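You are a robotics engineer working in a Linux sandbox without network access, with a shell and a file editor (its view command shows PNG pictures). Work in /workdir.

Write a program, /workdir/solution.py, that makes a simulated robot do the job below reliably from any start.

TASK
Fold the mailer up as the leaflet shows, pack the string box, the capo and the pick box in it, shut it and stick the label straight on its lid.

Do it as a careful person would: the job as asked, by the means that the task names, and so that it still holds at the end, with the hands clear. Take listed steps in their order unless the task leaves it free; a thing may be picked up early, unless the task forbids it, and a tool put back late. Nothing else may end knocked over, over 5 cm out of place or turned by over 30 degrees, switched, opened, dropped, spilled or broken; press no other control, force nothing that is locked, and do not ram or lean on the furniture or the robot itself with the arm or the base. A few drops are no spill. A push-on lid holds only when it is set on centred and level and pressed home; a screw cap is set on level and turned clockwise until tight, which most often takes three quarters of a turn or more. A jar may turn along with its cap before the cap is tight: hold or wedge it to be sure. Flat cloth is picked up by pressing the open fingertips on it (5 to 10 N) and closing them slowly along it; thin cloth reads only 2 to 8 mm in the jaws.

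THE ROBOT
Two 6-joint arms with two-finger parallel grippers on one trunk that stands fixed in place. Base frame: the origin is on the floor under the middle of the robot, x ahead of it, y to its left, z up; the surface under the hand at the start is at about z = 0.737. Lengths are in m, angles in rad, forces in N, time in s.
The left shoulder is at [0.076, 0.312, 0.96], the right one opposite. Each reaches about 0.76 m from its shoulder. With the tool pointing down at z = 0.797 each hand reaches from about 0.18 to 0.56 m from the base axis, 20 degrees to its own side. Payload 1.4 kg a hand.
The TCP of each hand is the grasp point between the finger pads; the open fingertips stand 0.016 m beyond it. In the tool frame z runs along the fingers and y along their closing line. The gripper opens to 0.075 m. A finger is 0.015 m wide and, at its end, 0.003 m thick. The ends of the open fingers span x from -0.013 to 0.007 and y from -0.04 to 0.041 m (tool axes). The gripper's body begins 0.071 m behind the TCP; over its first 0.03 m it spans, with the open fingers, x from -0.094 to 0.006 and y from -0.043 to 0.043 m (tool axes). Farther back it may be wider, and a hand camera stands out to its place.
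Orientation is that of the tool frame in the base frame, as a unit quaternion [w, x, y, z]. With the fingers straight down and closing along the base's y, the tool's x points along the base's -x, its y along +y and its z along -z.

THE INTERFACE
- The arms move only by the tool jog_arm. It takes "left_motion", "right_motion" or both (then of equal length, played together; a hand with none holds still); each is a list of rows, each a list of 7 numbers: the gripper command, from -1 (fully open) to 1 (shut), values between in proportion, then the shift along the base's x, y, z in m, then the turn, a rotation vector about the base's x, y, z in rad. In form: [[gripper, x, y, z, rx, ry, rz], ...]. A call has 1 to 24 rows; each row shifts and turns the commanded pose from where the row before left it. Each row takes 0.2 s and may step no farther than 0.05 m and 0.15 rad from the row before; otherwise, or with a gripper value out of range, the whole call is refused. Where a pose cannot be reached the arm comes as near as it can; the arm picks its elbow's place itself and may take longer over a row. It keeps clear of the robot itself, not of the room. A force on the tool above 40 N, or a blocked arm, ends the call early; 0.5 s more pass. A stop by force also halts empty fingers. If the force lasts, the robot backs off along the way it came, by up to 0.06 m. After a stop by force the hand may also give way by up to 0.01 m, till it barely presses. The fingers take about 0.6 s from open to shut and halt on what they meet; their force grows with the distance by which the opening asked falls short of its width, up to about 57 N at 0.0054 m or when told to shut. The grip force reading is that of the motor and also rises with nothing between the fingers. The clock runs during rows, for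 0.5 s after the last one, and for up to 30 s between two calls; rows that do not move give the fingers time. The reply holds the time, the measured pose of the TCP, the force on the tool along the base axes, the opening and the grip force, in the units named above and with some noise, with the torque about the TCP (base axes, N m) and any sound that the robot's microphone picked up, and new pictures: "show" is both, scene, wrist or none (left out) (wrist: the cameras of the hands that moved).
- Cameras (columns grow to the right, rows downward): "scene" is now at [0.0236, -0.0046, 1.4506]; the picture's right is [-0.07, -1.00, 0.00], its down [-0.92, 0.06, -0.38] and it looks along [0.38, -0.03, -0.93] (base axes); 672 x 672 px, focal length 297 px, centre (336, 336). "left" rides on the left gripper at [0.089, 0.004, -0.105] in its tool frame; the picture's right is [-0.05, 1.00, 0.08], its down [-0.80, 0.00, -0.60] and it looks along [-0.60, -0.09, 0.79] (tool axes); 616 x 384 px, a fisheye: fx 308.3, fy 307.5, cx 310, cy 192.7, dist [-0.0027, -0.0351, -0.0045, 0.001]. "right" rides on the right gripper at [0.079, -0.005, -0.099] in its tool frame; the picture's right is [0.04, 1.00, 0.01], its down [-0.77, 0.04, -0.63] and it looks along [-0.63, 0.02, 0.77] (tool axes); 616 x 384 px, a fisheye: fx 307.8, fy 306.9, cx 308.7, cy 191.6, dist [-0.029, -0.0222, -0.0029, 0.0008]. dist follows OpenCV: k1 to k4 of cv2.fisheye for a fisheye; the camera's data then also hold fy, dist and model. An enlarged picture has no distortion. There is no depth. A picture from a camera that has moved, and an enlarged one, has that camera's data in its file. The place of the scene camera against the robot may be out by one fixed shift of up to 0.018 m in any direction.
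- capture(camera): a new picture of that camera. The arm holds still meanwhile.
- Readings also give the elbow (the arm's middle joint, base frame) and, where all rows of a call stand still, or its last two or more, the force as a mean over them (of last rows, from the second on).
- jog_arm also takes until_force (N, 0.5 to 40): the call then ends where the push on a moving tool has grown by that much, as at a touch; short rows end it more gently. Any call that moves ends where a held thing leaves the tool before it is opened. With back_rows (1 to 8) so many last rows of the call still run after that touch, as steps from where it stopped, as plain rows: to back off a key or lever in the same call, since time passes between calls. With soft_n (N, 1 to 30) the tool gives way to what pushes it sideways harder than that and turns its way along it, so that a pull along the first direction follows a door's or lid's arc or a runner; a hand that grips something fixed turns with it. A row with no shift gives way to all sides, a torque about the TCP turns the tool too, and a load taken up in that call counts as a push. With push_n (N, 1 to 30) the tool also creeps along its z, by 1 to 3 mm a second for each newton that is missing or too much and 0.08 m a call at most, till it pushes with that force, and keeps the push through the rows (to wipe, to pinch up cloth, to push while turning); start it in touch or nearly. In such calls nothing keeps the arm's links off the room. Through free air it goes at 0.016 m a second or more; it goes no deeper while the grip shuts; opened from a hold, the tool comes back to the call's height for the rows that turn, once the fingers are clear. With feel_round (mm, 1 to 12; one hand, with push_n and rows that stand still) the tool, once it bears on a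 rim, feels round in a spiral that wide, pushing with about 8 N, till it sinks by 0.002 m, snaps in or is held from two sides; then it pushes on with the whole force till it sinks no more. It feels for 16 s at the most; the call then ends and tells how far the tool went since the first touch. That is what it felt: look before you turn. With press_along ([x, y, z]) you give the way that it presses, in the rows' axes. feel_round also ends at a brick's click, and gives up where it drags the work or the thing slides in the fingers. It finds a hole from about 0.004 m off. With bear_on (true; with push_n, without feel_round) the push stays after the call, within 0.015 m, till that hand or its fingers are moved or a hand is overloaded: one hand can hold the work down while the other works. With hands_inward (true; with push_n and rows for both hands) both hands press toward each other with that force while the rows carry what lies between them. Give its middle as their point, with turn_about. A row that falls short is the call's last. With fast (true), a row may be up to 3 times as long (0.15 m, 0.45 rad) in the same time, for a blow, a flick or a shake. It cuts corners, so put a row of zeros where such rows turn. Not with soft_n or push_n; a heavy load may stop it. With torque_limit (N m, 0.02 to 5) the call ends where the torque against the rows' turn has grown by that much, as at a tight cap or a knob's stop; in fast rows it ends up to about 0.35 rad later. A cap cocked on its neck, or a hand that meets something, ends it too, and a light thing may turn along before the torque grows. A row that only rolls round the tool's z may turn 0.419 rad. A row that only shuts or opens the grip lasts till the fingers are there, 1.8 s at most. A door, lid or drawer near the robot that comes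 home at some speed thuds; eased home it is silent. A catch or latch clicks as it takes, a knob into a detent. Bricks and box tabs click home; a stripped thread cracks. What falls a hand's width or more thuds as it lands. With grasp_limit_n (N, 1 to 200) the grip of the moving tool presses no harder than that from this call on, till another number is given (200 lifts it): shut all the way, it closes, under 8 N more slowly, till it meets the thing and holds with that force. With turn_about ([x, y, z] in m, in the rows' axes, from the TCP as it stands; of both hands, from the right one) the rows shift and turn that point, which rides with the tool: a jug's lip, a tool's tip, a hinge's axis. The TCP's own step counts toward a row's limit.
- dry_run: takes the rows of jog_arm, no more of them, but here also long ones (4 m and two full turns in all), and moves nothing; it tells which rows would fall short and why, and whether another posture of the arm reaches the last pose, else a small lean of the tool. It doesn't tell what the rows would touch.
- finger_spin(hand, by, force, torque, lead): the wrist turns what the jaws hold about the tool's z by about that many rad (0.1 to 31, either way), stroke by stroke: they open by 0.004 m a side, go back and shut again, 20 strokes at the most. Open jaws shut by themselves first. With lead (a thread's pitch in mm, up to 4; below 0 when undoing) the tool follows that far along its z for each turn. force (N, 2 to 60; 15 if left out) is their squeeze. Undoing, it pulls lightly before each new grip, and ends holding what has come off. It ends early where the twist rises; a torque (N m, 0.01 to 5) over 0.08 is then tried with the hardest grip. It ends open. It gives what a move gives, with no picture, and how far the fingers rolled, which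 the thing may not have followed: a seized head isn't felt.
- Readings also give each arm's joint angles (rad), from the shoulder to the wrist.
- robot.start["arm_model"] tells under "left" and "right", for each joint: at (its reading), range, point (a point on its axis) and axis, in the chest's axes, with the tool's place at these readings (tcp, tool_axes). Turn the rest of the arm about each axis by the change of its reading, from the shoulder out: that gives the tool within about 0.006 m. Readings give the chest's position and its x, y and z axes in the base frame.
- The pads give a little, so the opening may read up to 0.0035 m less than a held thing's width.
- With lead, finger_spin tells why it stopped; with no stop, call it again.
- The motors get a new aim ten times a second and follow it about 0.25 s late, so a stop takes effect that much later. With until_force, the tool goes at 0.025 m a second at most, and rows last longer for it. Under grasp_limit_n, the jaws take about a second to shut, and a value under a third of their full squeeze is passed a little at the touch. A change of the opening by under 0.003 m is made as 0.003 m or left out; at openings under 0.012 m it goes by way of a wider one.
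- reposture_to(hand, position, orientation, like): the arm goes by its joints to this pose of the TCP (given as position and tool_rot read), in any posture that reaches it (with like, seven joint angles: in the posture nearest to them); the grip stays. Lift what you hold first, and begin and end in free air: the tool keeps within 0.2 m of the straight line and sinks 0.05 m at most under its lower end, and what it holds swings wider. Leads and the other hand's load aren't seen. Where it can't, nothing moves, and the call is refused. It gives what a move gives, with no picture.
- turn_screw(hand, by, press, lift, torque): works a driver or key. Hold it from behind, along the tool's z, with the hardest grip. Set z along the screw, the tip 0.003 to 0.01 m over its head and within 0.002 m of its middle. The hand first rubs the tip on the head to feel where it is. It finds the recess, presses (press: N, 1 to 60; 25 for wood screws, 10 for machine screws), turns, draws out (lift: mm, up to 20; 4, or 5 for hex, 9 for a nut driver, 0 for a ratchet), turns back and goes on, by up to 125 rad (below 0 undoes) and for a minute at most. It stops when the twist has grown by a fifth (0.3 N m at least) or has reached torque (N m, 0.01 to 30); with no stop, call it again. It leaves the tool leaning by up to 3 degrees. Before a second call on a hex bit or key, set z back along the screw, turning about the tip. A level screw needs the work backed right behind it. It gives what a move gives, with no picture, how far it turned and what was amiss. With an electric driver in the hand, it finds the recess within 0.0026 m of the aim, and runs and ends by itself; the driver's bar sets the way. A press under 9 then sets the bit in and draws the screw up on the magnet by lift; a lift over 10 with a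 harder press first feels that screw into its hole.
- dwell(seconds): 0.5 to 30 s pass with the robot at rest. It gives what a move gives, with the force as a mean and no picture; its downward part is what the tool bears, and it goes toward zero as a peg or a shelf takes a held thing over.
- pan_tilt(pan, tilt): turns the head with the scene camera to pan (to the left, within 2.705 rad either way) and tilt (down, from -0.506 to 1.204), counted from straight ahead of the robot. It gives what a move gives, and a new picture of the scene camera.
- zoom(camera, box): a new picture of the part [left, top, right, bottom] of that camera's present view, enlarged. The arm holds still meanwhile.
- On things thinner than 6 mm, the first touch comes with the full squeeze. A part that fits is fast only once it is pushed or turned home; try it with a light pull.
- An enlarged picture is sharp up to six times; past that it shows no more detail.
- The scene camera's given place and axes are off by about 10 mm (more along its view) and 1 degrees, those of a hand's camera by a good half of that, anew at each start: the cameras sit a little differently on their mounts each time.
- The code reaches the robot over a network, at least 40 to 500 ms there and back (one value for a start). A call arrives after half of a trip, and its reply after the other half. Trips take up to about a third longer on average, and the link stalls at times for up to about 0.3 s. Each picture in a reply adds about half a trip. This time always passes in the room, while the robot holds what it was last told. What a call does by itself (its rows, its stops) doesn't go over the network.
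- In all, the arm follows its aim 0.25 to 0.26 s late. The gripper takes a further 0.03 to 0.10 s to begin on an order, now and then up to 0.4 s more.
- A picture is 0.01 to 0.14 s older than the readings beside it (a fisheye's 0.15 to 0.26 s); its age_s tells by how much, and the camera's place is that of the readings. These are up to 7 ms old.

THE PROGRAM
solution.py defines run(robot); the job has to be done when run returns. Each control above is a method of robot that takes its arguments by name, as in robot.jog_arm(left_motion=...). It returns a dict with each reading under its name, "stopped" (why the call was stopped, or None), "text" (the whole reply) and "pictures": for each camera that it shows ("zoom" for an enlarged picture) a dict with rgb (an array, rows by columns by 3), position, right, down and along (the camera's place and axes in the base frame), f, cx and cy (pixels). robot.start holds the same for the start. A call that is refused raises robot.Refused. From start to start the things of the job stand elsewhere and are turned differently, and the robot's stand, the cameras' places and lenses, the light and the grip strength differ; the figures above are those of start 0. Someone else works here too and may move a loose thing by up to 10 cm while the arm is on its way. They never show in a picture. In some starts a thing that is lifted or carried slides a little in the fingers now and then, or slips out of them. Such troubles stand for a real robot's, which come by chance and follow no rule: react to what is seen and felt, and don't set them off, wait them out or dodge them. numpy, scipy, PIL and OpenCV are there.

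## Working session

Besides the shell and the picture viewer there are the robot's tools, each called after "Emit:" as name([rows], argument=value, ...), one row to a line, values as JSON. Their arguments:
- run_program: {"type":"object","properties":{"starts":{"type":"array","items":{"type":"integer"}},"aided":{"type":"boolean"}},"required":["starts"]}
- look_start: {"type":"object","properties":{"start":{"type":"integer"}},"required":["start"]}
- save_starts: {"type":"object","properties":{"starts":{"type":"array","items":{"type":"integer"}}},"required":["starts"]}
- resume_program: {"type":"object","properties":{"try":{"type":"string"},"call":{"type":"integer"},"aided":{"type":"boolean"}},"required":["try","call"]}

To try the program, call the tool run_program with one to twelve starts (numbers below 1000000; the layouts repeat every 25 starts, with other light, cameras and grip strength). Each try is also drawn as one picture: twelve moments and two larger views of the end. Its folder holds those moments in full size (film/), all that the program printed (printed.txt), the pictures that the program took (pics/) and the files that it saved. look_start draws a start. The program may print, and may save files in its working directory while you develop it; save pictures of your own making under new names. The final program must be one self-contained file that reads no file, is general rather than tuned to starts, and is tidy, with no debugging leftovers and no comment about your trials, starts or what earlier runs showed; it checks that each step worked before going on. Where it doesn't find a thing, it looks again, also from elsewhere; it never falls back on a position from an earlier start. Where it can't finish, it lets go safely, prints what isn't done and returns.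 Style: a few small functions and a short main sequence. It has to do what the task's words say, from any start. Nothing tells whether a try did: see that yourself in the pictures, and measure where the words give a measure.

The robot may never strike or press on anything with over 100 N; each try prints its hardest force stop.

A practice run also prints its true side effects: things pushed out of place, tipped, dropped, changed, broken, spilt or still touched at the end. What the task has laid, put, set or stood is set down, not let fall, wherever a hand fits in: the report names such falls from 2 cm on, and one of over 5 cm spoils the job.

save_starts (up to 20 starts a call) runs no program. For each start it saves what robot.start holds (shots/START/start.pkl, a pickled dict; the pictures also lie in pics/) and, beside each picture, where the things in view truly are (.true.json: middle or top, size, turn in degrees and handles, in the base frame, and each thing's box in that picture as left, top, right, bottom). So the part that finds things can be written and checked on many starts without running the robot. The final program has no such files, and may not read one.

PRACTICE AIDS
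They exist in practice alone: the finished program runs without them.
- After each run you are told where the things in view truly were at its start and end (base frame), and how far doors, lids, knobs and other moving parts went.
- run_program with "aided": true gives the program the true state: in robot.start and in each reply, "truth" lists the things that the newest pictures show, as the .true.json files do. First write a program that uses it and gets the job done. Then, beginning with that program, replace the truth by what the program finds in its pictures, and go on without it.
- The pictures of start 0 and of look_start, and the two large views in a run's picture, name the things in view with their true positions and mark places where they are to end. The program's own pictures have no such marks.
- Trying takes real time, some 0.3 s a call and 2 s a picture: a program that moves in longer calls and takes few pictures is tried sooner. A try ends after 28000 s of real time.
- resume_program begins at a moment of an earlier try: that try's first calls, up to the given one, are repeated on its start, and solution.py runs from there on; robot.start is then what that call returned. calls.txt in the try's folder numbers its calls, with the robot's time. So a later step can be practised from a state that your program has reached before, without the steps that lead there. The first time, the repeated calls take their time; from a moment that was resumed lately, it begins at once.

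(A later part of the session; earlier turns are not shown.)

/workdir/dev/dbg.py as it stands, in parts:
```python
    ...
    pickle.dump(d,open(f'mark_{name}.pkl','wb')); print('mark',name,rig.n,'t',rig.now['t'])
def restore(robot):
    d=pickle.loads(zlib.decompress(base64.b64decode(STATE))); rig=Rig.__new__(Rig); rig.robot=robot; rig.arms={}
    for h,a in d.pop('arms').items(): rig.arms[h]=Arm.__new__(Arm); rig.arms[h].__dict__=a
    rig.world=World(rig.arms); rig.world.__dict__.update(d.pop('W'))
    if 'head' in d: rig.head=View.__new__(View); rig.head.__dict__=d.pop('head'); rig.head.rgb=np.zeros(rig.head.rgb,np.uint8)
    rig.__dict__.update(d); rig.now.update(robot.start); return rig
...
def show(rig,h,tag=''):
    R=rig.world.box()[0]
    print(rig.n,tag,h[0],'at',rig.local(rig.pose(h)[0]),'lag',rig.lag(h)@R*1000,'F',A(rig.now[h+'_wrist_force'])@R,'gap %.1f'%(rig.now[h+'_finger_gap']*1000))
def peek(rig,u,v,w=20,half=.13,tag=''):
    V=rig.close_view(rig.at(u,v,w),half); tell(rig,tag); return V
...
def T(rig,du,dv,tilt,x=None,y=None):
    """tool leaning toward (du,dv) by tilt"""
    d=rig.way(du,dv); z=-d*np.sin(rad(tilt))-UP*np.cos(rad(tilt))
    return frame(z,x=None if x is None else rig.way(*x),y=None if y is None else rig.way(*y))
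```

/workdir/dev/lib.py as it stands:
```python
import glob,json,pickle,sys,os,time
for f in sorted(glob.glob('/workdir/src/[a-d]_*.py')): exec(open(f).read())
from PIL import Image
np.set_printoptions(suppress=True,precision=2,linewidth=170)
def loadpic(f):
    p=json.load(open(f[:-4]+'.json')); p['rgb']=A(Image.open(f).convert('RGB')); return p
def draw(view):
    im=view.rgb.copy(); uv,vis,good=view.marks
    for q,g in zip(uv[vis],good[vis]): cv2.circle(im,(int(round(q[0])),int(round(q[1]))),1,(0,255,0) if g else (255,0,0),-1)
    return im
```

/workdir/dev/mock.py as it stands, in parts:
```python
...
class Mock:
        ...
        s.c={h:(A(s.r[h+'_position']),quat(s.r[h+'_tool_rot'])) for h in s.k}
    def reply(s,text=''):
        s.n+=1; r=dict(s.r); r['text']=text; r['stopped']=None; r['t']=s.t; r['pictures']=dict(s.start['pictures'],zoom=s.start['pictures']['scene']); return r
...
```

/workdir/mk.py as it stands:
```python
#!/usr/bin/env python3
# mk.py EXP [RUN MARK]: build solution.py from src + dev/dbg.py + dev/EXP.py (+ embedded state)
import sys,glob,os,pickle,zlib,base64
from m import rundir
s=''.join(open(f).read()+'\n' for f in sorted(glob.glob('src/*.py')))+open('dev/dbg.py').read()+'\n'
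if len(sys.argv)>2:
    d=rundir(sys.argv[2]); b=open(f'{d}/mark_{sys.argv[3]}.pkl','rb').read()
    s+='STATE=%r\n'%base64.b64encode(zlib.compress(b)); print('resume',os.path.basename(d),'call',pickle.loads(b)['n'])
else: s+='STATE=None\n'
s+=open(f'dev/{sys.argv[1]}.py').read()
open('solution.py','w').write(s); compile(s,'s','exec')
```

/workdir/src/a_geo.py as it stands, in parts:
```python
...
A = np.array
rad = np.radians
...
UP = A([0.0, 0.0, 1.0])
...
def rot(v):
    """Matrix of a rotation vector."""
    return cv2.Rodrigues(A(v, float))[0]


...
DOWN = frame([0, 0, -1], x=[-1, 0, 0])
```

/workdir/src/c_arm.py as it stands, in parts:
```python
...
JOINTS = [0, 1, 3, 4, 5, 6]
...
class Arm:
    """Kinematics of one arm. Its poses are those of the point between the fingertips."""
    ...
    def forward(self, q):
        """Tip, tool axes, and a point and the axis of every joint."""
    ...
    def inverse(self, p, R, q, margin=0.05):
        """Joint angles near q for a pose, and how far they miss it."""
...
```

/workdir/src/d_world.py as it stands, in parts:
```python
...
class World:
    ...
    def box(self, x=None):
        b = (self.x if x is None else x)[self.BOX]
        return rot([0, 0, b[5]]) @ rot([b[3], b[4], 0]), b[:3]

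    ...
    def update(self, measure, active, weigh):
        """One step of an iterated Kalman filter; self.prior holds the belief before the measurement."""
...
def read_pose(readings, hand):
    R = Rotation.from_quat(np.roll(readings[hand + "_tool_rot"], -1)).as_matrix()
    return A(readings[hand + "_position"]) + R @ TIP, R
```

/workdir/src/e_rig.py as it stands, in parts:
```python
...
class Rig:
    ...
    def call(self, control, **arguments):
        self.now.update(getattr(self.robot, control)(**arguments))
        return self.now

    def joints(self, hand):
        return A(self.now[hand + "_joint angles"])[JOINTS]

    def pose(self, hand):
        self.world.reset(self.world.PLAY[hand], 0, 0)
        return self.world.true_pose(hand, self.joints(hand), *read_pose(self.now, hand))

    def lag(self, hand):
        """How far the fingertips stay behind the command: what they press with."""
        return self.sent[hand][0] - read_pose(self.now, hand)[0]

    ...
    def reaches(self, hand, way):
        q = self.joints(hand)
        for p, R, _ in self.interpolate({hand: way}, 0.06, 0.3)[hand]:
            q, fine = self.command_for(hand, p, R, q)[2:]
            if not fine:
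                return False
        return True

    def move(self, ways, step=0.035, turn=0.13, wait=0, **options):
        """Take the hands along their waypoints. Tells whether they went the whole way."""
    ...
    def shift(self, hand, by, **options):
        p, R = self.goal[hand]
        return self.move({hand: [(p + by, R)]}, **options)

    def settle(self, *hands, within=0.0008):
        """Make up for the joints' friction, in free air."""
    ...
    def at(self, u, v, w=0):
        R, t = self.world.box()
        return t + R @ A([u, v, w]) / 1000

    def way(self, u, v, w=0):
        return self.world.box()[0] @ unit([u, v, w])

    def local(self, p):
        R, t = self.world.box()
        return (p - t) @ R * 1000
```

Emit:
resume_program(try="012_start7", call=37, aided=true)

```text
start 7: the program ran to its end; ended at 112 s after 50 calls; force stops 0; side effects: pa mailer is still touched; pa label is still touched; picture: runs/014_start7/film.png
truly, at the start (base frame, m): mailer middle [0.344, 0.01, 0.736], turned -88.0 degrees; string box middle [0.407, 0.363, 0.751], turned -87.0 degrees; mailer inside top [0.348, 0.011, 0.738], turned -88.0 degrees; capo middle [0.49, 0.372, 0.751], turned -84.0 degrees; pick box middle [0.57, 0.35, 0.749], turned -112.0 degrees; label middle [0.482, -0.247, 0.81], turned -91.0 degrees; mailer front wall middle [0.255, 0.008, 0.736], turned to 0.0 degrees (shut 90.0, open 0.0); mailer right front ear middle [0.26, -0.114, 0.736], turned to -0.0 degrees (shut 90.0, open 0.0); mailer right outer wall middle [0.348, -0.115, 0.736], turned to 0.0 degrees (shut 90.0, open 0.0); mailer right wall top middle [0.349, -0.146, 0.736], turned to 0.0 degrees (shut 90.0, open 0.0); mailer left front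 ear middle [0.253, 0.13, 0.736], turned to -0.0 degrees (shut 90.0, open 0.0); mailer back wall middle [0.433, 0.013, 0.736], turned to -0.0 degrees (shut 90.0, open 0.0); mailer right inner wall middle [0.35, -0.177, 0.736], turned to 0.0 degrees (shut 90.0, open 0.0); mailer left outer wall middle [0.34, 0.136, 0.736], turned to 0.0 degrees (shut 90.0, open 0.0); mailer right back ear middle [0.436, -0.109, 0.736], turned to 0.0 degrees (shut 90.0, open 0.0); black player clock key middle [0.213, 0.826, 0.782], slid to -0.0 (shut 0.0, open 0.003)
truly, at the end (base frame, m): mailer middle [0.347, 0.003, 0.736], turned -88.0 degrees; string box middle [0.407, 0.363, 0.751], turned -87.0 degrees; mailer inside top [0.351, 0.003, 0.738], turned -88.0 degrees; capo middle [0.49, 0.372, 0.751], turned -84.0 degrees; pick box middle [0.57, 0.35, 0.749], turned -112.0 degrees; label middle [0.483, -0.248, 0.815], turned -91.0 degrees; mailer right inner wall middle [0.353, -0.185, 0.736], turned to -0.0 degrees (shut 90.0, open 0.0); mailer front wall middle [0.258, -0.001, 0.736], turned to 0.0 degrees (shut 90.0, open 0.0); mailer back wall middle [0.436, 0.006, 0.736], turned to -0.0 degrees (shut 90.0, open 0.0); mailer right wall top middle [0.352, -0.154, 0.736], turned to -0.0 degrees (shut 90.0, open 0.0); mailer right outer wall middle [0.351, -0.123, 0.736], turned to 0.0 degrees (shut 90.0, open 0.0); mailer left outer wall middle [0.343, 0.128, 0.736], turned to 0.0 degrees (shut 90.0, open 0.0); mailer right front ear middle [0.263, -0.123, 0.736], turned to 0.0 degrees (shut 90.0, open 0.0); mailer right back ear middle [0.439, -0.117, 0.736], turned to 0.0 degrees (shut 90.0, open 0.0); mailer left front ear middle [0.255, 0.122, 0.736], turned to 0.0 degrees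 (shut 90.0, open 0.0); mailer left back ear middle [0.43, 0.128, 0.736], turned to 0.0 degrees (shut 90.0, open 0.0)
truly, parts that move: mailer front wall turns from 90 (shut) to 0 (open) degrees: 0 at the start, 0 to 0 on the way, 0 at the end; mailer right front ear turns from 90 (shut) to 0 (open) degrees: -0 at the start, -0 to -0 on the way, 0 at the end; mailer right outer wall turns from 90 (shut) to 0 (open) degrees: 0 at the start, 0 to 0 on the way, 0 at the end; mailer right wall top turns from 90 (shut) to 0 (open) degrees: 0 at the start, 0 to 0 on the way, -0 at the end; mailer left front ear turns from 90 (shut) to 0 (open) degrees: -0 at the start, -0 to -0 on the way, 0 at the end; mailer back wall turns from 90 (shut) to 0 (open) degrees: -0 at the start, -0 to -0 on the way, -0 at the end; mailer right inner wall turns from 90 (shut) to 0 (open) degrees: 0 at the start, 0 to 0 on the way, -0 at the end; mailer left outer wall turns from 90 (shut) to 0 (open) degrees: 0 at the start, 0 to 0 on the way, 0 at the end
39  l at [26.   2.9  1.3] lag [ -6.   -3.  -15.5] F [-1.6 -1.5  6.3] gap 0.0
45 12 down tip [217.5   2.2   8.3] lag [  2.9  -7.5 -18. ] [-0.3 -5.  14.5]
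46 12 in tip [214.3   3.7   6.1] lag [-10.1  -9.  -14.8] [ 3.4 -2.5 10.5]
    47  box [347   3 736] yaw -88 tilt 0 
48 12 3 tip [214.5   3.7   6.5] lag [-10.   -8.9  -8.2] [ 2.2 -2.5  8.1]
    49  box [347   3 736] yaw -88 tilt 0 
50 12 6 tip [213.4   3.3   7.9] lag [-9.3 -8.4 -3.6] [ 1.4 -0.1  2.7]
    51  box [347   3 736] yaw -88 tilt 0 
52 12 12 tip [204.5  -4.5  14.2] lag [-2.2 -0.4  2.2] [-0.3 -0.3  0.3]
    53  box [347   3 736] yaw -88 tilt 0 
    55  box [347   3 736] yaw -88 tilt 0 
61 35 down tip [217.5  -2.9  32.6] lag [  3.3   8.9 -41.1] [  3.9 -14.2  29.7]
62 35 in tip [213.6  -0.6  32.1] lag [ -9.    6.6 -39.6] [  8.1 -14.8  30.1]
    63  box [347   3 736] yaw -88 tilt 0 
64 35 3 tip [213.7  -0.5  32.3] lag [ -8.9   6.6 -32.8] [  6.  -12.4  24.9]
    65  box [347   3 736] yaw -88 tilt 0 
66 35 6 tip [213.7  -0.3  32.8] lag [ -9.3   6.4 -27.3] [  6.2 -10.1  20.2]
    67  box [347   3 736] yaw -88 tilt 0 
68 35 12 tip [213.9  -0.3  32.2] lag [-11.2   6.5 -14.8] [ 4.6 -5.8 12.3]
    69  box [347   3 736] yaw -88 tilt 0 
    71  box [347   3 736] yaw -88 tilt 0 
77 55 down tip [209.8   1.3  59.7] lag [ 16.8  -0.8 -67.4] [  2.1 -15.5  31.1]
78 55 in tip [204.1   4.2  60.7] lag [  6.4  -3.7 -67.4] [  9.1 -16.6  32.2]
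    79  box [347   3 736] yaw -88 tilt 0 
80 55 3 tip [204.2   4.   61.5] lag [  6.5  -3.4 -61.2] [  7.5 -12.4  27.9]
    81  box [347   3 736] yaw -88 tilt 0 
82 55 6 tip [204.3   4.   60.4] lag [  6.   -3.4 -54.2] [  6.1 -12.4  24.2]
    83  box [347   3 736] yaw -88 tilt 0 
84 55 12 tip [204.8   3.   58. ] lag [  3.6  -2.5 -39.9] [ 3.9 -8.4 18.9]
    85  box [347   3 736] yaw -88 tilt 0 
    87  box [347   3 736] yaw -88 tilt 0
```

```bash
cd /workdir && python3 m.py last 500 3 'film/*'
```

```text
runs/014_start7 12 (1500, 1248)
```

View /tmp/a.png

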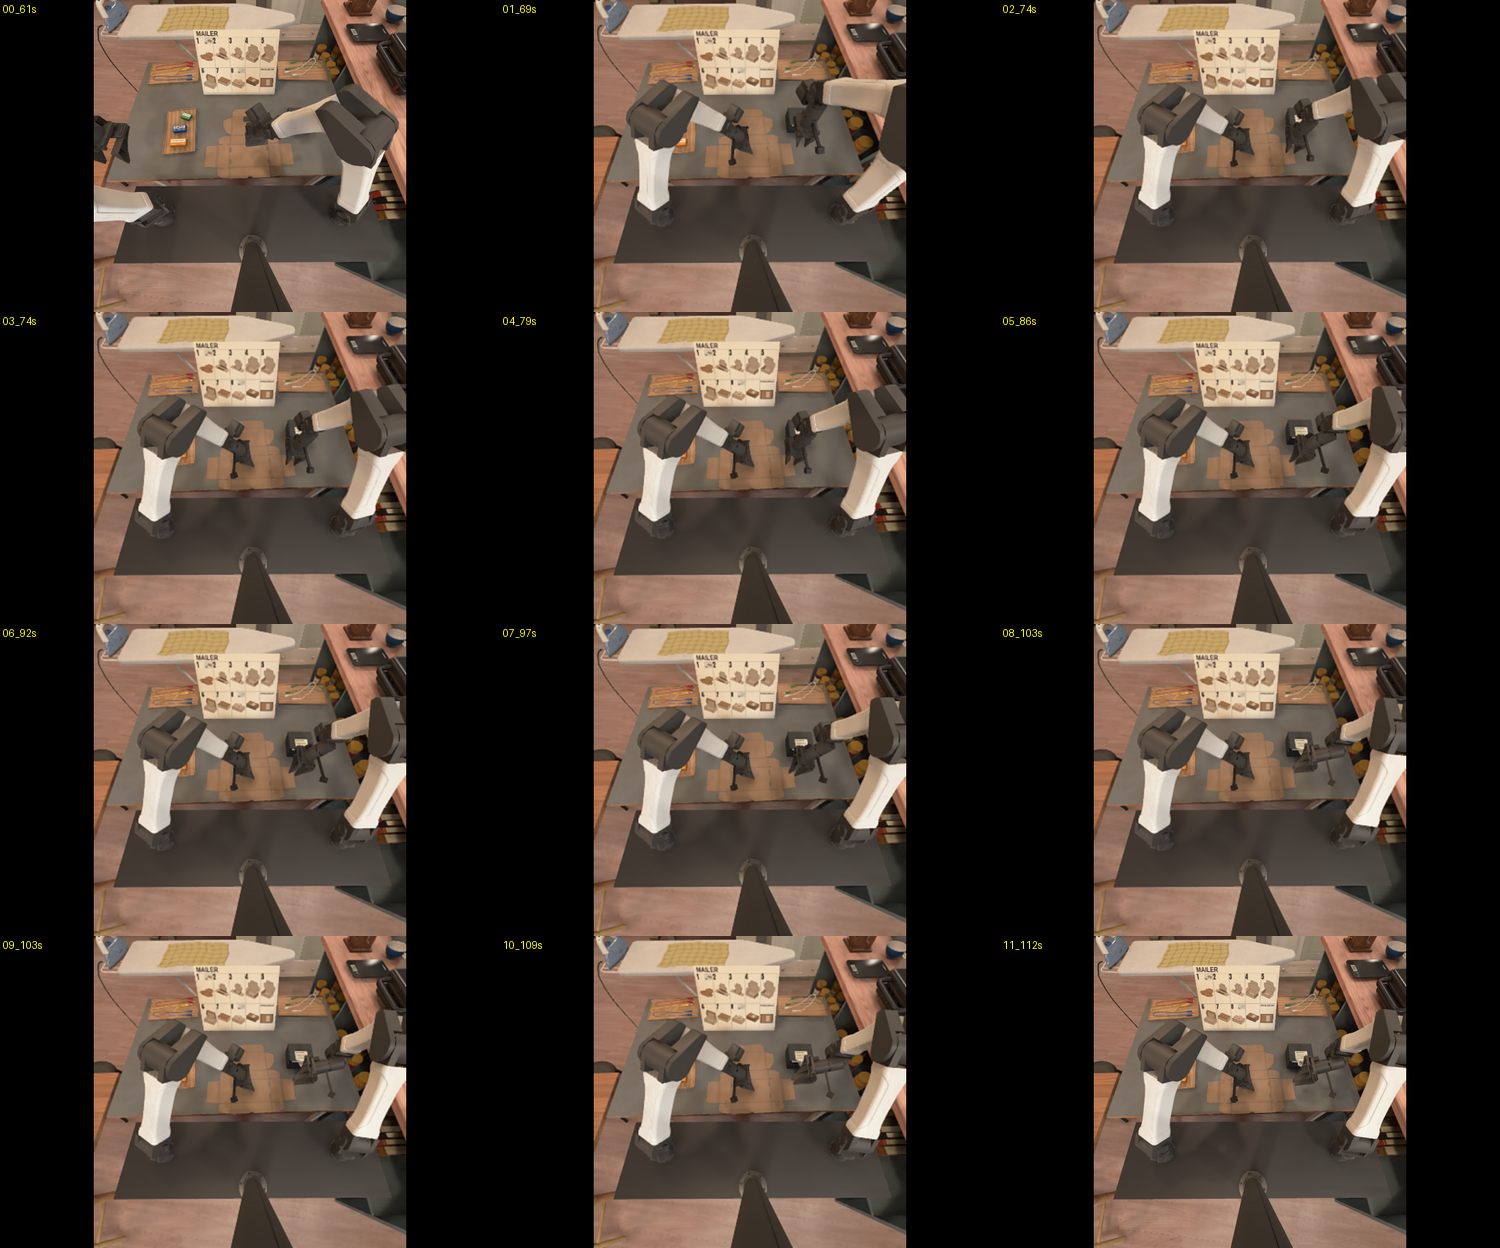

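```bash
cd /workdir && head -c 1200 runs/014_start7/calls.txt; ls runs/014_start7; cat >> dev/dbg.py <<'E'
LOG=[]
def logq(rig,h):
    q=rig.joints(h); arm=rig.arms[h]; p,R,pts,ax=arm.forward(q); pr,Rr=read_pose(rig.now,h); ps,Rs=rig.sent[h]
    qc,_=arm.inverse(p+ps-pr,Rs@Rr.T@R,q,0); F=A(rig.now[h+'_wrist_force']); Tq=A(rig.now[h+'_wrist_torque']); tcp=A(rig.now[h+'_position'])
    tau=np.cross(ax,tcp-pts)@F+ax@Tq; LOG.append(np.r_[qc-q,tau]); pickle.dump(LOG,open('logq.pkl','wb'))
E
cat > dev/x2.py <<'E'
def run(robot):
    rig=restore(robot); at=rig.at; L,R='left','right'
    RR=T(rig,1,0,15,x=(0,-1,0))
    rig.move({R:[(at(60,0,100),RR,0),(at(0,0,10),RR)],L:[(at(-215,0,120),DOWN,.03)]})
    for w in(-5,-10,-16,-22,-14): rig.move({R:[(at(0,0,w),RR)]},step=.01,wait=3); show(rig,R); logq(rig,R)
    for tilt in(12,35,55):
        RR=T(rig,-1,0,tilt,x=(0,1,0))
        if not rig.reaches(L,[(at(-200,0,40),RR)]): RR=T(rig,-1,0,tilt,x=(0,-1,0))
        g=.04; y=RR[:,1]*np.sign(RR[2,1]); off=y*g/2
        def P(u,w): return (at(-u,0,w+2.5*np.sin(rad(tilt)))+off,RR,g)
        def S(tag): print(rig.n,tilt,tag,'tip',rig.local(rig.pose(L)[0]-off),'lag',rig.lag(L)@rig.world.box()[0]*1000,A(rig.now['left_wrist_force'])@rig.world.box()[0]); logq(rig,L)
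        rig.move({L:[P(222,40),P(220,5)]}); rig.settle(L)
        rig.move({L:[P(220,-2)]},step=.003); S('down')
        rig.move({L:[P(202,-1)]},step=.003); S('in'); peek(rig,-200,0,0,.07)
        for a in(3,6,12):
            rig.move({L:[P(98.4+104*np.cos(rad(a)),115*np.sin(rad(a)))]},step=.002); S(a); peek(rig,-190,0,0,.08)
        rig.shift(L,rig.way(-1,0,0)*.03); peek(rig,-190,0,0,.08)
    RR=T(rig,-1,0,25,x=(0,-1,0)); rig.move({L:[(at(-230,-90,50),RR,0),(at(-230,-90,-25),RR)]})
    for d in((8,0,0),(0,8,0),(-16,0,0),(0,-16,0),(8,8,-10),(10,0,0),(0,10,0),(-20,-10,0),(0,-10,0),(10,10,15)):
        rig.shift(L,A(d)/1000,wait=3); logq(rig,L)
E
./mk.py x2 012 cal; sed -i 's/^def restore(robot):/def restore(robot):\n    if hasattr(robot,"resume"): robot.resume(pickle.loads(zlib.decompress(base64.b64decode(STATE))))/' dev/dbg.py; python3 - <<'E'
s=open('/workdir/dev/mock.py').read()
s=s.replace("    def reply(s","""    def resume(s,d):
        s.r.update(d['now']); s.start=dict(s.r); s.c={h:(p-R@A([-.002,0,.016]),R) for h,(p,R) in d['sent'].items()}
    def reply(s""")
open('/workdir/dev/mock.py','w').write(s)
E
./mk.py x2 012 cal;  python3 dev/mock.py 7 | tail -3
sed -i 's/if hasattr(robot,"resume")/if type(robot).__name__=="Mock"/' dev/dbg.py; ./mk.py x2 012 cal
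```

```text
1 3.0 s jog_arm
2 4.1 s pan_tilt
3 4.2 s zoom
4 8.1 s jog_arm
5 8.2 s capture
6 10.2 s jog_arm
7 10.3 s capture
8 13.1 s jog_arm
9 13.1 s capture
10 18.1 s jog_arm
11 18.2 s capture
12 20.4 s jog_arm
13 20.4 s capture
14 24.6 s jog_arm
15 24.6 s capture
16 27.6 s jog_arm
17 27.6 s capture
18 31.0 s jog_arm
19 31.1 s capture
20 34.8 s jog_arm
21 38.2 s jog_arm
22 38.3 s capture
23 40.4 s jog_arm
24 40.5 s capture
25 43.3 s jog_arm
26 43.3 s capture
27 48.3 s jog_arm
28 48.4 s capture
29 50.6 s jog_arm
30 50.6 s capture
31 54.8 s jog_arm
32 54.9 s capture
33 57.8 s jog_arm
34 57.9 s capture
35 61.2 s jog_arm
36 61.3 s capture
37 65.0 s jog_arm
38 68.9 s jog_arm
39 70.2 s jog_arm
40 71.8 s jog_arm
41 72.6 s jog_arm
42 73.4 s jog_arm
43 74.2 s jog_arm
44 75.0 s jog_arm
45 76.2 s jog_arm
46 78.0 s jog_arm
47 78.0 s zoom
48 79.5 s jog_arm
49 79.5 s zoom
50 81.0 s jog_arm
51 81.0 s zoom
52 83.1 s jog_arm
53 83.1 s zoom
54 84.0 s jog_arm
55 84.0 s zoom
56 85.8 s jog_arm
57 86.6 s jog_arm
58 87.4 s jog_arm
59 88.2 s jog_arm
60 89.0 s jog_arm
61 90.2 s jog_arm
62 91.9 s jog_arm
63 92.0 s zoom
64 93.4 s jog_arm
65 93.5 s zoom
66 95.0 s jog_arm
67 95.0 s zoom
68 97.0 s jog_arm
69 97.1 s zoom
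7calls.txt
film
film.png
pics
printed.txt
solution.py
resume 012_start7 call 37
resume 012_start7 call 37
    77  box [344  10 736] yaw -88 tilt 0 
    79  box [344  10 736] yaw -88 tilt 0 
mock calls 53 t 54.79999999999996
resume 012_start7 call 37
```

Emit:
resume_program(try="012_start7", call=37, aided=true)

```text
start 7: the program ran to its end; ended at 128 s after 59 calls; force stops 0; side effects: pa mailer is still touched; picture: runs/015_start7/film.png
truly, at the start (base frame, m): mailer middle [0.344, 0.01, 0.736], turned -88.0 degrees; string box middle [0.407, 0.363, 0.751], turned -87.0 degrees; mailer inside top [0.348, 0.011, 0.738], turned -88.0 degrees; capo middle [0.49, 0.372, 0.751], turned -84.0 degrees; pick box middle [0.57, 0.35, 0.749], turned -112.0 degrees; label middle [0.482, -0.247, 0.81], turned -91.0 degrees; mailer front wall middle [0.255, 0.008, 0.736], turned to 0.0 degrees (shut 90.0, open 0.0); mailer right front ear middle [0.26, -0.114, 0.736], turned to -0.0 degrees (shut 90.0, open 0.0); mailer right outer wall middle [0.348, -0.115, 0.736], turned to 0.0 degrees (shut 90.0, open 0.0); mailer right wall top middle [0.349, -0.146, 0.736], turned to 0.0 degrees (shut 90.0, open 0.0); mailer left front ear middle [0.253, 0.13, 0.736], turned to -0.0 degrees (shut 90.0, open 0.0); mailer back wall middle [0.433, 0.013, 0.736], turned to -0.0 degrees (shut 90.0, open 0.0); mailer right inner wall middle [0.35, -0.177, 0.736], turned to 0.0 degrees (shut 90.0, open 0.0); mailer left outer wall middle [0.34, 0.136, 0.736], turned to 0.0 degrees (shut 90.0, open 0.0); mailer right back ear middle [0.436, -0.109, 0.736], turned to 0.0 degrees (shut 90.0, open 0.0); black player clock key middle [0.213, 0.826, 0.782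], slid to -0.0 (shut 0.0, open 0.003)
truly, at the end (base frame, m): mailer middle [0.345, 0.011, 0.736], turned -88.0 degrees; string box middle [0.407, 0.363, 0.751], turned -87.0 degrees; mailer inside top [0.349, 0.012, 0.738], turned -88.0 degrees; capo middle [0.49, 0.372, 0.751], turned -84.0 degrees; pick box middle [0.57, 0.35, 0.749], turned -112.0 degrees; label middle [0.482, -0.247, 0.81], turned -91.0 degrees; mailer front wall middle [0.256, 0.009, 0.736], turned to 0.0 degrees (shut 90.0, open 0.0); mailer back wall middle [0.434, 0.014, 0.736], turned to -0.0 degrees (shut 90.0, open 0.0); mailer left inner wall middle [0.339, 0.199, 0.737], turned to 0.6 degrees (shut 90.0, open 0.0); mailer right outer wall middle [0.349, -0.115, 0.736], turned to 0.0 degrees (shut 90.0, open 0.0); mailer left front ear middle [0.253, 0.131, 0.736], turned to 0.0 degrees (shut 90.0, open 0.0); mailer left wall top middle [0.34, 0.168, 0.736], turned to 0.4 degrees (shut 90.0, open 0.0); mailer left outer wall middle [0.341, 0.137, 0.736], turned to 0.0 degrees (shut 90.0, open 0.0); mailer right back ear middle [0.436, -0.108, 0.736], turned to 0.0 degrees (shut 90.0, open 0.0); mailer right front ear middle [0.261, -0.113, 0.736], turned to 0.0 degrees (shut 90.0, open 0.0); mailer right wall top middle [0.35, -0.145, 0.736], turned to -0.0 degrees (shut 90.0, open 0.0)
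truly, parts that move: mailer front wall turns from 90 (shut) to 0 (open) degrees: 0 at the start, 0 to 0 on the way, 0 at the end; mailer right front ear turns from 90 (shut) to 0 (open) degrees: -0 at the start, -0 to -0 on the way, 0 at the end; mailer right outer wall turns from 90 (shut) to 0 (open) degrees: 0 at the start, 0 to 0 on the way, 0 at the end; mailer right wall top turns from 90 (shut) to 0 (open) degrees: 0 at the start, 0 to 0 on the way, -0 at the end; mailer left front ear turns from 90 (shut) to 0 (open) degrees: -0 at the start, -0 to -0 on the way, 0 at the end; mailer back wall turns from 90 (shut) to 0 (open) degrees: -0 at the start, -0 to -0 on the way, -0 at the end; mailer right inner wall turns from 90 (shut) to 0 (open) degrees: 0 at the start, 0 to 0 on the way, 0 at the end; mailer left outer wall turns from 90 (shut) to 0 (open) degrees: 0 at the start, 0 to 10 on the way, 0 at the end
ap 0.0
49 12 down tip [-220.2    0.4    0.3] lag [-0.5 -0.7 -0.7] [-0.4 -0.7  0.6]
50 12 in tip [-206.6   -0.4    1.3] lag [ 3.9  0.2 -0.7] [ 0.4 -0.2  0.1]
    51  box [344  11 736] yaw -88 tilt 0 
52 12 3 tip [-206.3   -0.4    6.4] lag [3.4 0.1 1.2] [ 0.6  0.7 -1.4]
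    53  box [344  11 736] yaw -88 tilt 0 
54 12 6 tip [-205.    -0.4   11.9] lag [2.5 0.1 1.7] [ 0.5  0.9 -0.6]
    55  box [344  11 736] yaw -88 tilt 0 
56 12 12 tip [-203.4   -1.6   23. ] lag [2.5 1.3 2.5] [0.  0.1 0.3]
    57  box [344  11 736] yaw -88 tilt 0 
    59  box [344  11 736] yaw -88 tilt 0 
62 35 down tip [-219.4   -0.9   -0.7] lag [ 1.2  1.1 -1.9] [ 1.1 -1.7  0.5]
63 35 in tip [-211.9    1.5   -1.2] lag [11.7 -1.4 -0.2] [-4.6 -0.5  2.7]
    64  box [344  11 736] yaw -88 tilt 0 
65 35 3 tip [-211.8    1.2   -0.3] lag [11.3 -1.1  5.9] [-2.9 -0.5 -0.4]
    66  box [344  11 736] yaw -88 tilt 0 
67 35 6 tip [-211.1    1.     5.5] lag [11.  -0.9  6.2] [-2.9  0.5 -1.5]
    68  box [344  11 736] yaw -88 tilt 0 innerL=1 topL=1 outerL=2
69 35 12 tip [-201.6   -1.4   20.6] lag [3.2 1.6 2.8] [-0.4 -0.1 -0.4]
    70  box [344  11 736] yaw -88 tilt 0 innerL=1 topL=1
    72  box [345  11 736] yaw -88 tilt 0 innerL=1 topL=1
75 55 down tip [-219.9   -0.3    0.5] lag [ 0.9 -0.1 -2.2] [0.6 0.2 0.9]
76 55 in tip [-205.5    1.5   -0.2] lag [ 4.5 -2.  -0.5] [-2.6  1.7  2.6]
    77  box [345  11 736] yaw -88 tilt 0 innerL=1 topL=1 outerL=3
78 55 3 tip [-203.6    0.1    4.2] lag [ 2.3 -0.5  2.1] [-0.5  0.2 -0.5]
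    79  box [345  11 736] yaw -88 tilt 0 innerL=2 topL=2 outerL=5
80 55 6 tip [-203.6    0.2    9.6] lag [ 2.7 -0.5  2.7] [-1.4  1.2 -2.1]
    81  box [345  11 736] yaw -88 tilt 0 innerL=3 topL=3 outerL=6
82 55 12 tip [-202.4   -0.    21. ] lag [ 3.3 -0.4  3.2] [-0.4 -0.5 -1. ]
    83  box [345  11 736] yaw -88 tilt 0 innerL=4 topL=5 outerL=10
    85  box [345  11 736] yaw -88 tilt 0 
  ! 86 None ["left hand out of reach, approached as far as the arm can: row 7 (row 7: the arm would meet the robot's body; short by 0.021 m and 0.0 rad)"]
  ! 91 None ["left hand out of reach, approached as far as the arm can: row 1 (row 1: the arm would meet the robot's body; short by 0.013 m and 0.0 rad)"]
  ! 92 None ["left hand out of reach, approached as far as the arm can: row 1 (row 1: the arm would meet the robot's body; short by 0.006 m and 0.0 rad)"]
  ! 94 None ["left hand out of reach, approached as far as the arm can: row 1 (row 1: the arm would meet the robot's body; short by 0.019 m and 0.0 rad)"]
```

```bash
cd /workdir && head -5 runs/015_start7/printed.txt; python3 - <<'E'
import pickle,numpy as np
np.set_printoptions(suppress=True,precision=2,linewidth=170)
L=np.array(pickle.load(open('runs/015_start7/logq.pkl','rb')))
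for r in L[[0,1,2,3,4,11,12,13,20,21,22,23,24,25,26,27,28,29]]: print(r[:6]*1000,r[6:])
for j in range(6):
    m=np.abs(L[:,j])>.004
    print(j,m.sum(),np.linalg.lstsq(np.c_[L[m,j],np.sign(L[m,j])],-L[m,6+j],rcond=None)[0], np.linalg.lstsq(L[:,j:j+1],-L[:,6+j],rcond=None)[0])
E
python3 m.py last 500 3 0-200:zoom; python3 m.py last 500 3 $(ls runs/015_start7/pics | grep zoom.png | tail -6 | cut -c1-3)
```

```text
39  r at [0.8 1.5 2.5] lag [-0.8 -1.7 -7.5] F [ 1.2 -0.7  2.2] gap 0.0
40  r at [0.6 1.4 2.1] lag [ -0.5  -1.5 -12.1] F [3.  0.2 5.4] gap 0.0
41  r at [0.3 1.5 1.5] lag [ -0.2  -1.6 -17.5] F [ 3.  -1.2  7.2] gap 0.0
42  r at [0.2 1.6 1.2] lag [ -0.1  -1.7 -23.3] F [ 5.2 -0.6 10.9] gap 0.0
43  r at [0.2 1.5 1.6] lag [ -0.1  -1.6 -15.6] F [2.6 0.3 7.1] gap 0.0
[  3.83  18.14   2.2  -17.1    0.62   3.41] [-0.11 -0.58  0.08  0.31 -0.07 -0.03]
[  3.06  29.18   3.91 -29.87   0.65   4.66] [-0.92 -1.77 -0.44  0.37  0.07 -0.08]
[  5.67  39.14   9.84 -48.34   7.73   4.87] [-0.5  -2.28 -0.4   0.6  -0.16 -0.05]
[  6.09  53.94   9.16 -61.24   9.36   5.03] [-1.32 -3.54 -0.8   0.8  -0.05 -0.12]
[  6.1   34.81   8.18 -41.2    9.36   5.03] [-0.83 -2.5  -0.9   0.3  -0.02 -0.06]
[ 23.71  10.41   3.9  -23.19 -30.91  17.05] [-1.2  -0.6  -0.11  0.19  0.5  -0.12]
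[ 18.95  -7.32   1.92  -1.91 -37.21  16.16] [-0.74  0.19  0.25  0.08  0.52 -0.13]
[ 13.19  -3.61  -0.17   0.1  -46.06  15.78] [-0.85  0.31 -0.   -0.14  0.61 -0.12]
[-0.55  1.58 -4.7   0.9  -0.1  -0.12] [ 0.1   0.21  0.26  0.08  0.02 -0.01]
[-1.44 -3.69 -1.51 -1.94  1.6   2.35] [-0.14  0.01  0.05  0.06  0.11 -0.04]
[  2.66 -11.65   4.98  -9.8    3.15   4.62] [ 0.14  0.26  0.53  0.24 -0.04 -0.01]
[ 4.77 -8.92  2.51 -5.63  1.64  5.35] [-0.07  0.22  0.18 -0.    0.17 -0.04]
[0. 0. 0. 0. 0. 0.] [-0.04  0.05  0.09  0.04  0.04 -0.01]
[0. 0. 0. 0. 0. 0.] [-0.12  0.22  0.45  0.22  0.15 -0.01]
[-2.05  5.48 -5.21 -0.35  0.18  0.26] [ 0.04  0.01  0.27  0.21  0.03 -0.04]
[0. 0. 0. 0. 0. 0.] [-0.06  0.07  0.1   0.04  0.09 -0.02]
[ 3.27 -6.44  3.65 -2.12 -0.27  2.09] [ 0.01 -0.02 -0.08 -0.07  0.05 -0.03]
[-1.85 -0.27 -2.04 -1.26 -0.19 -3.26] [-0.03 -0.13 -0.33 -0.19 -0.07  0.04]
0 12 [41.68  0.21] [55.61]
1 17 [74.12 -0.45] [58.19]
2 11 [136.36  -0.53] [54.14]
3 15 [12.67 -0.07] [10.66]
4 18 [17.21 -0.13] [11.4]
5 16 [4.66 0.02] [6.74]
runs/015_start7 15 (1500, 2500)
runs/015_start7 6 (1500, 1000)
```

View /tmp/a.png

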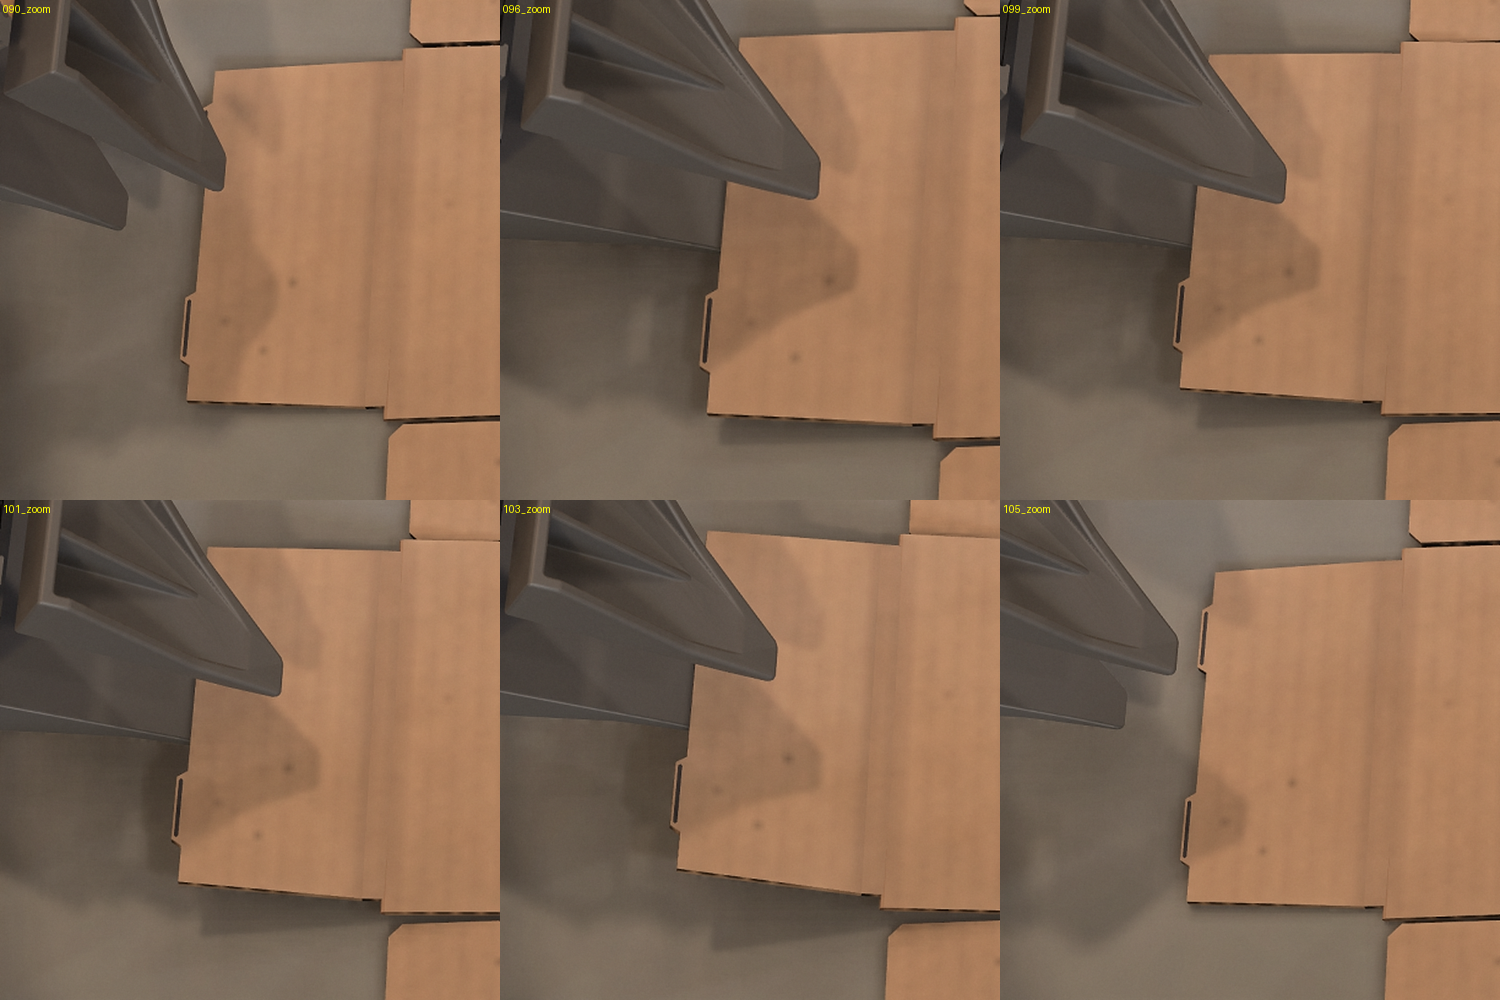

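```bash
cd /workdir && cat > dev/x3.py <<'E'
def run(robot):
    rig=restore(robot); at=rig.at; L,R='left','right'
    RR=T(rig,1,0,15,x=(0,-1,0))
    rig.move({R:[(at(60,0,100),RR,0),(at(20,85,10),RR)],L:[(at(-215,80,120),DOWN,.03)]})
    rig.move({R:[(at(20,85,-14),RR)]},step=.01)
    def P(u,w,tilt,g):
        RR=T(rig,-1,0,tilt,x=(0,-1,0)); return (at(-u,82,w)-RR[:,1]*g/2,RR,g)
    print(T(rig,-1,0,55,x=(0,-1,0)))
    rig.move({L:[P(160,40,58,.03),P(159,7,58,.03)]}); rig.settle(L)
    rig.move({L:[P(159,0,58,.03),P(138,1,58,.03)]},step=.003); show(rig,L); peek(rig,-120,80,20,.1)
    def F(a,g,r=40):
        RR=T(rig,-1,0,90-a,x=(0,-1,0)); return (at(-95-r*np.cos(rad(a)),82,1.4+r*np.sin(rad(a))),RR,g)
    rig.move({L:[P(138,20,58,.03),F(35,.01)]},step=.01)
    last=35
    for a in(45,70,90,110,130,140):
        rig.move({L:[F(b,.006) for b in np.linspace(last,a,5)]},step=.01,wait=2); show(rig,L,a); peek(rig,-100,80,20,.1,'held')
        last=max(a-30,32)
        rig.move({L:[F(a,.06),F(last,.06)]},wait=3); peek(rig,-100,80,20,.1,'free')
    rig.call('dwell',seconds=10); peek(rig,-100,80,20,.1,'10 s')
    rig.call('dwell',seconds=30); peek(rig,-100,80,20,.1,'40 s')
E
./mk.py x3 012 cal;  python3 dev/mock.py 7 | grep -v box | tail -12
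```

```text
resume 012_start7 call 37
[[-1.  -0.   0. ]
 [-0.   0.6 -0.8]
 [ 0.  -0.8 -0.6]]
41  l at [-130.1   82.    13.7] lag [ 0. -0.  0.] F [-0.5  0.1 -0.2] gap 30.0
44 45 l at [-123.3   82.    29.7] lag [ 0. -0.  0.] F [-0.5  0.1 -0.2] gap 6.0
48 70 l at [-108.7   82.    39. ] lag [ 0. -0.  0.] F [-0.5  0.1 -0.2] gap 6.0
52 90 l at [-95.   82.   41.4] lag [ 0. -0.  0.] F [-0.5  0.1 -0.2] gap 6.0
56 110 l at [-81.3  82.   39. ] lag [ 0. -0.  0.] F [-0.5  0.1 -0.2] gap 6.0Traceback (most recent call last):
  File "/workdir/dev/mock.py", line 38, in <module>
    m=Mock(int(sys.argv[1])); runpy.run_path('/workdir/solution.py')['run'](m); print('mock calls',m.n,'t',m.t)
                              ~~~~~~~~~~~~~~~~~~~~~~~~~~~~~~~~~~~~~~~~~~~~~^^^
  File "/workdir/solution.py", line 672, in run
    rig.move({L:[F(b,.006) for b in np.linspace(last,a,5)]},step=.01,wait=2); show(rig,L,a); peek(rig,-100,80,20,.1,'held')
    ~~~~~~~~^^^^^^^^^^^^^^^^^^^^^^^^^^^^^^^^^^^^^^^^^^^^^^^^^^^^^^^^^^^^^^^^
  File "/workdir/solution.py", line 539, in move
    raise Trouble(f"the {hand} hand cannot reach {np.round(p, 3)}")
<run_path>.Trouble: the left hand cannot reach [0.4 0.1 0.8]
```

```bash
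cd /workdir && cat > dev/reach.py <<'E'
exec(open('/workdir/dev/lib.py').read())
st=pickle.load(open('/workdir/shots/7/start.pkl','rb')); arm=Arm(st,'left'); print(arm.range.T)
def lean(azimuth,tilt,roll):
    a=rad(azimuth); return rot(A([-np.sin(a),np.cos(a),0])*rad(tilt))@rot(UP*rad(roll))@DOWN
for p in eval(sys.argv[1]):
    p=A(p); q0,_=arm.inverse(p,DOWN,A(st['left_joint angles'])[JOINTS]); print('at',p,q0,'  rows: roll (camera side: 0 robot, 90 right, -90 left); cols: lean azimuth 0(far) 45 90(left) ...')
    for roll in(-180,-135,-90,-45,0,45,90):
        row=[]
        for az in range(0,360,45):
            best=-1
            for tilt in range(90,-1,-5):
                R=lean(az,tilt,roll); qq=q0.copy(); qq[5]=np.clip(q0[5]+rad(roll),-2,2)
                if min(arm.inverse(p,R,q)[1] for q in(qq,q0))<1e-3: best=tilt;break
            row.append(best)
        print(f'{roll:5d}',' '.join(f'{b:3d}' for b in row))
E
python3 dev/reach.py "[(.32,.1,.76),(.40,.1,.76),(.40,-.05,.76),(.5,.1,.76),(.6,.05,.76)]"
```

```text
[[-2.58 -1.54  0.03 -1.54  0.03 -2.06]
 [ 3.02  2.06  3.05  1.54  3.11  2.06]]
at [0.32 0.1  0.76] [0.58 0.6  1.91 0.63 1.57 0.58]   rows: roll (camera side: 0 robot, 90 right, -90 left); cols: lean azimuth 0(far) 45 90(left) ...
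 -180  -1  -1  -1  -1  -1  80  50  -1
 -135  40  35  85  50  75  75  45  35
  -90  35  65  85  55  75  75  40  30
  -45  35  60  85  60  75  75  40  30
    0  35  60  85  60  70  75  40  30
   45  40  65  85  55  65  55  45  35
   90  40  70  80  -1  -1  -1  -1  -1
at [0.4  0.1  0.76] [0.48 0.81 1.51 0.81 1.57 0.48]   rows: roll (camera side: 0 robot, 90 right, -90 left); cols: lean azimuth 0(far) 45 90(left) ...
 -180  -1  -1  -1  -1  -1  80  -1  -1
 -135  25  30  85  60  70  80  40  25
  -90  25  50  85  60  75  80  35  20
  -45  20  45  85  65  75  75  30  20
    0  20  45  85  65  70  80  30  20
   45  25  50  85  65  65  70  35  20
   90  30  55  80  50  65   0   0   0
at [ 0.4  -0.05  0.76] [0.74 1.22 0.72 1.2  1.57 0.74]   rows: roll (camera side: 0 robot, 90 right, -90 left); cols: lean azimuth 0(far) 45 90(left) ...
 -180  -1  -1  80  -1  -1  55  -1  -1
 -135  10  55  80  70  80  40  10   5
  -90   0  35  85  70  85  25   0   0
  -45   0  20  85  75  85  15   0   0
    0   0  25  85  70  85  35   0   0
   45  10  45  80  70  80  50  10   5
   90  -1  55  -1  -1  80  -1  -1  -1
at [0.5  0.1  0.76] [0.39 1.25 0.66 1.23 1.57 0.39]   rows: roll (camera side: 0 robot, 90 right, -90 left); cols: lean azimuth 0(far) 45 90(left) ...
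 -180  -1  -1  -1  -1  -1  85  -1  -1
 -135  10  20  85  70  65  85  20  10
  -90   5  15  85  75  75  85  10   5
  -45   0   5  85  75  80  85   5   0
    0   0   5  85  75  75  85   5   0
   45   5  15  85  75  75  85  15   5
   90  10  25  85  60  70  15  10  10
at [0.6  0.05 0.76] [0.4  1.36 0.48 1.27 1.57 0.41]   rows: roll (camera side: 0 robot, 90 right, -90 left); cols: lean azimuth 0(far) 45 90(left) ...
 -180  -1  -1  90  -1  -1  -1  -1  -1
 -135  -1  -1  90  85  60  -1  -1  -1
  -90  -1  -1  90  85  90  -1  -1  -1
  -45  -1  -1  90  90  90  -1  -1  -1
    0  -1  -1  -1  90  90  -1  -1  -1
   45  -1  -1  -1  90  85  85  -1  -1
   90  -1  -1  75  50  85  85  -1  -1
```

```bash
cd /workdir && python3 - <<'E'
s=open('dev/x3.py').read()
s=s[:s.index("    def F(a")]+'''    def F(a,r=35):
        return P(95+r*np.cos(rad(a))+1.4*np.sin(rad(a)),1.4+r*np.sin(rad(a))-1.4*np.cos(rad(a)),max(min(80-a,58),-18),.075)
    rig.move({L:[P(138,20,58,.03),F(35)]},step=.01)
    last=35
    for a in(45,70,90,110,130,150):
        rig.move({L:[F(b) for b in np.linspace(last,a,5)]},step=.01,wait=2); show(rig,L,a); peek(rig,-100,80,20,.1,'held')
        last=max(a-50,15)
        rig.move({L:[F(b) for b in np.linspace(a,last,5)]},wait=3); peek(rig,-100,80,20,.1,'free')
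    rig.call('dwell',seconds=10); peek(rig,-100,80,20,.1,'10 s')
    rig.call('dwell',seconds=30); peek(rig,-100,80,20,.1,'40 s')
'''
open('dev/x3.py','w').write(s)
E
./mk.py x3 012 cal;  python3 dev/mock.py 7 | grep -v box | tail -4
```

```text
resume 012_start7 call 37
56 110 l at [-48.7  82.   23.2] lag [ 0. -0. -0.] F [-0.5  0.1 -0.2] gap 75.0
60 130 l at [-37.9  82.   17.5] lag [ 0. -0. -0.] F [-0.5  0.1 -0.2] gap 75.0
64 150 l at [-29.7  82.    8.5] lag [ 0.  0. -0.] F [-0.5  0.1 -0.2] gap 75.0
mock calls 34 t 44.3
```

```bash
cd /workdir && sed -i 's/max(min(80-a,58),-18),.075)/max(min(80-a,58),0),.05)/; s/at(20,85/at(55,85/g; s/RR=T(rig,1,0,15/RR=T(rig,1,0,30/' dev/x3.py && ./mk.py x3 012 cal;  python3 dev/mock.py 7 | grep -v box | tail -1
```

```text
resume 012_start7 call 37
mock calls 34 t 42.70000000000001
```

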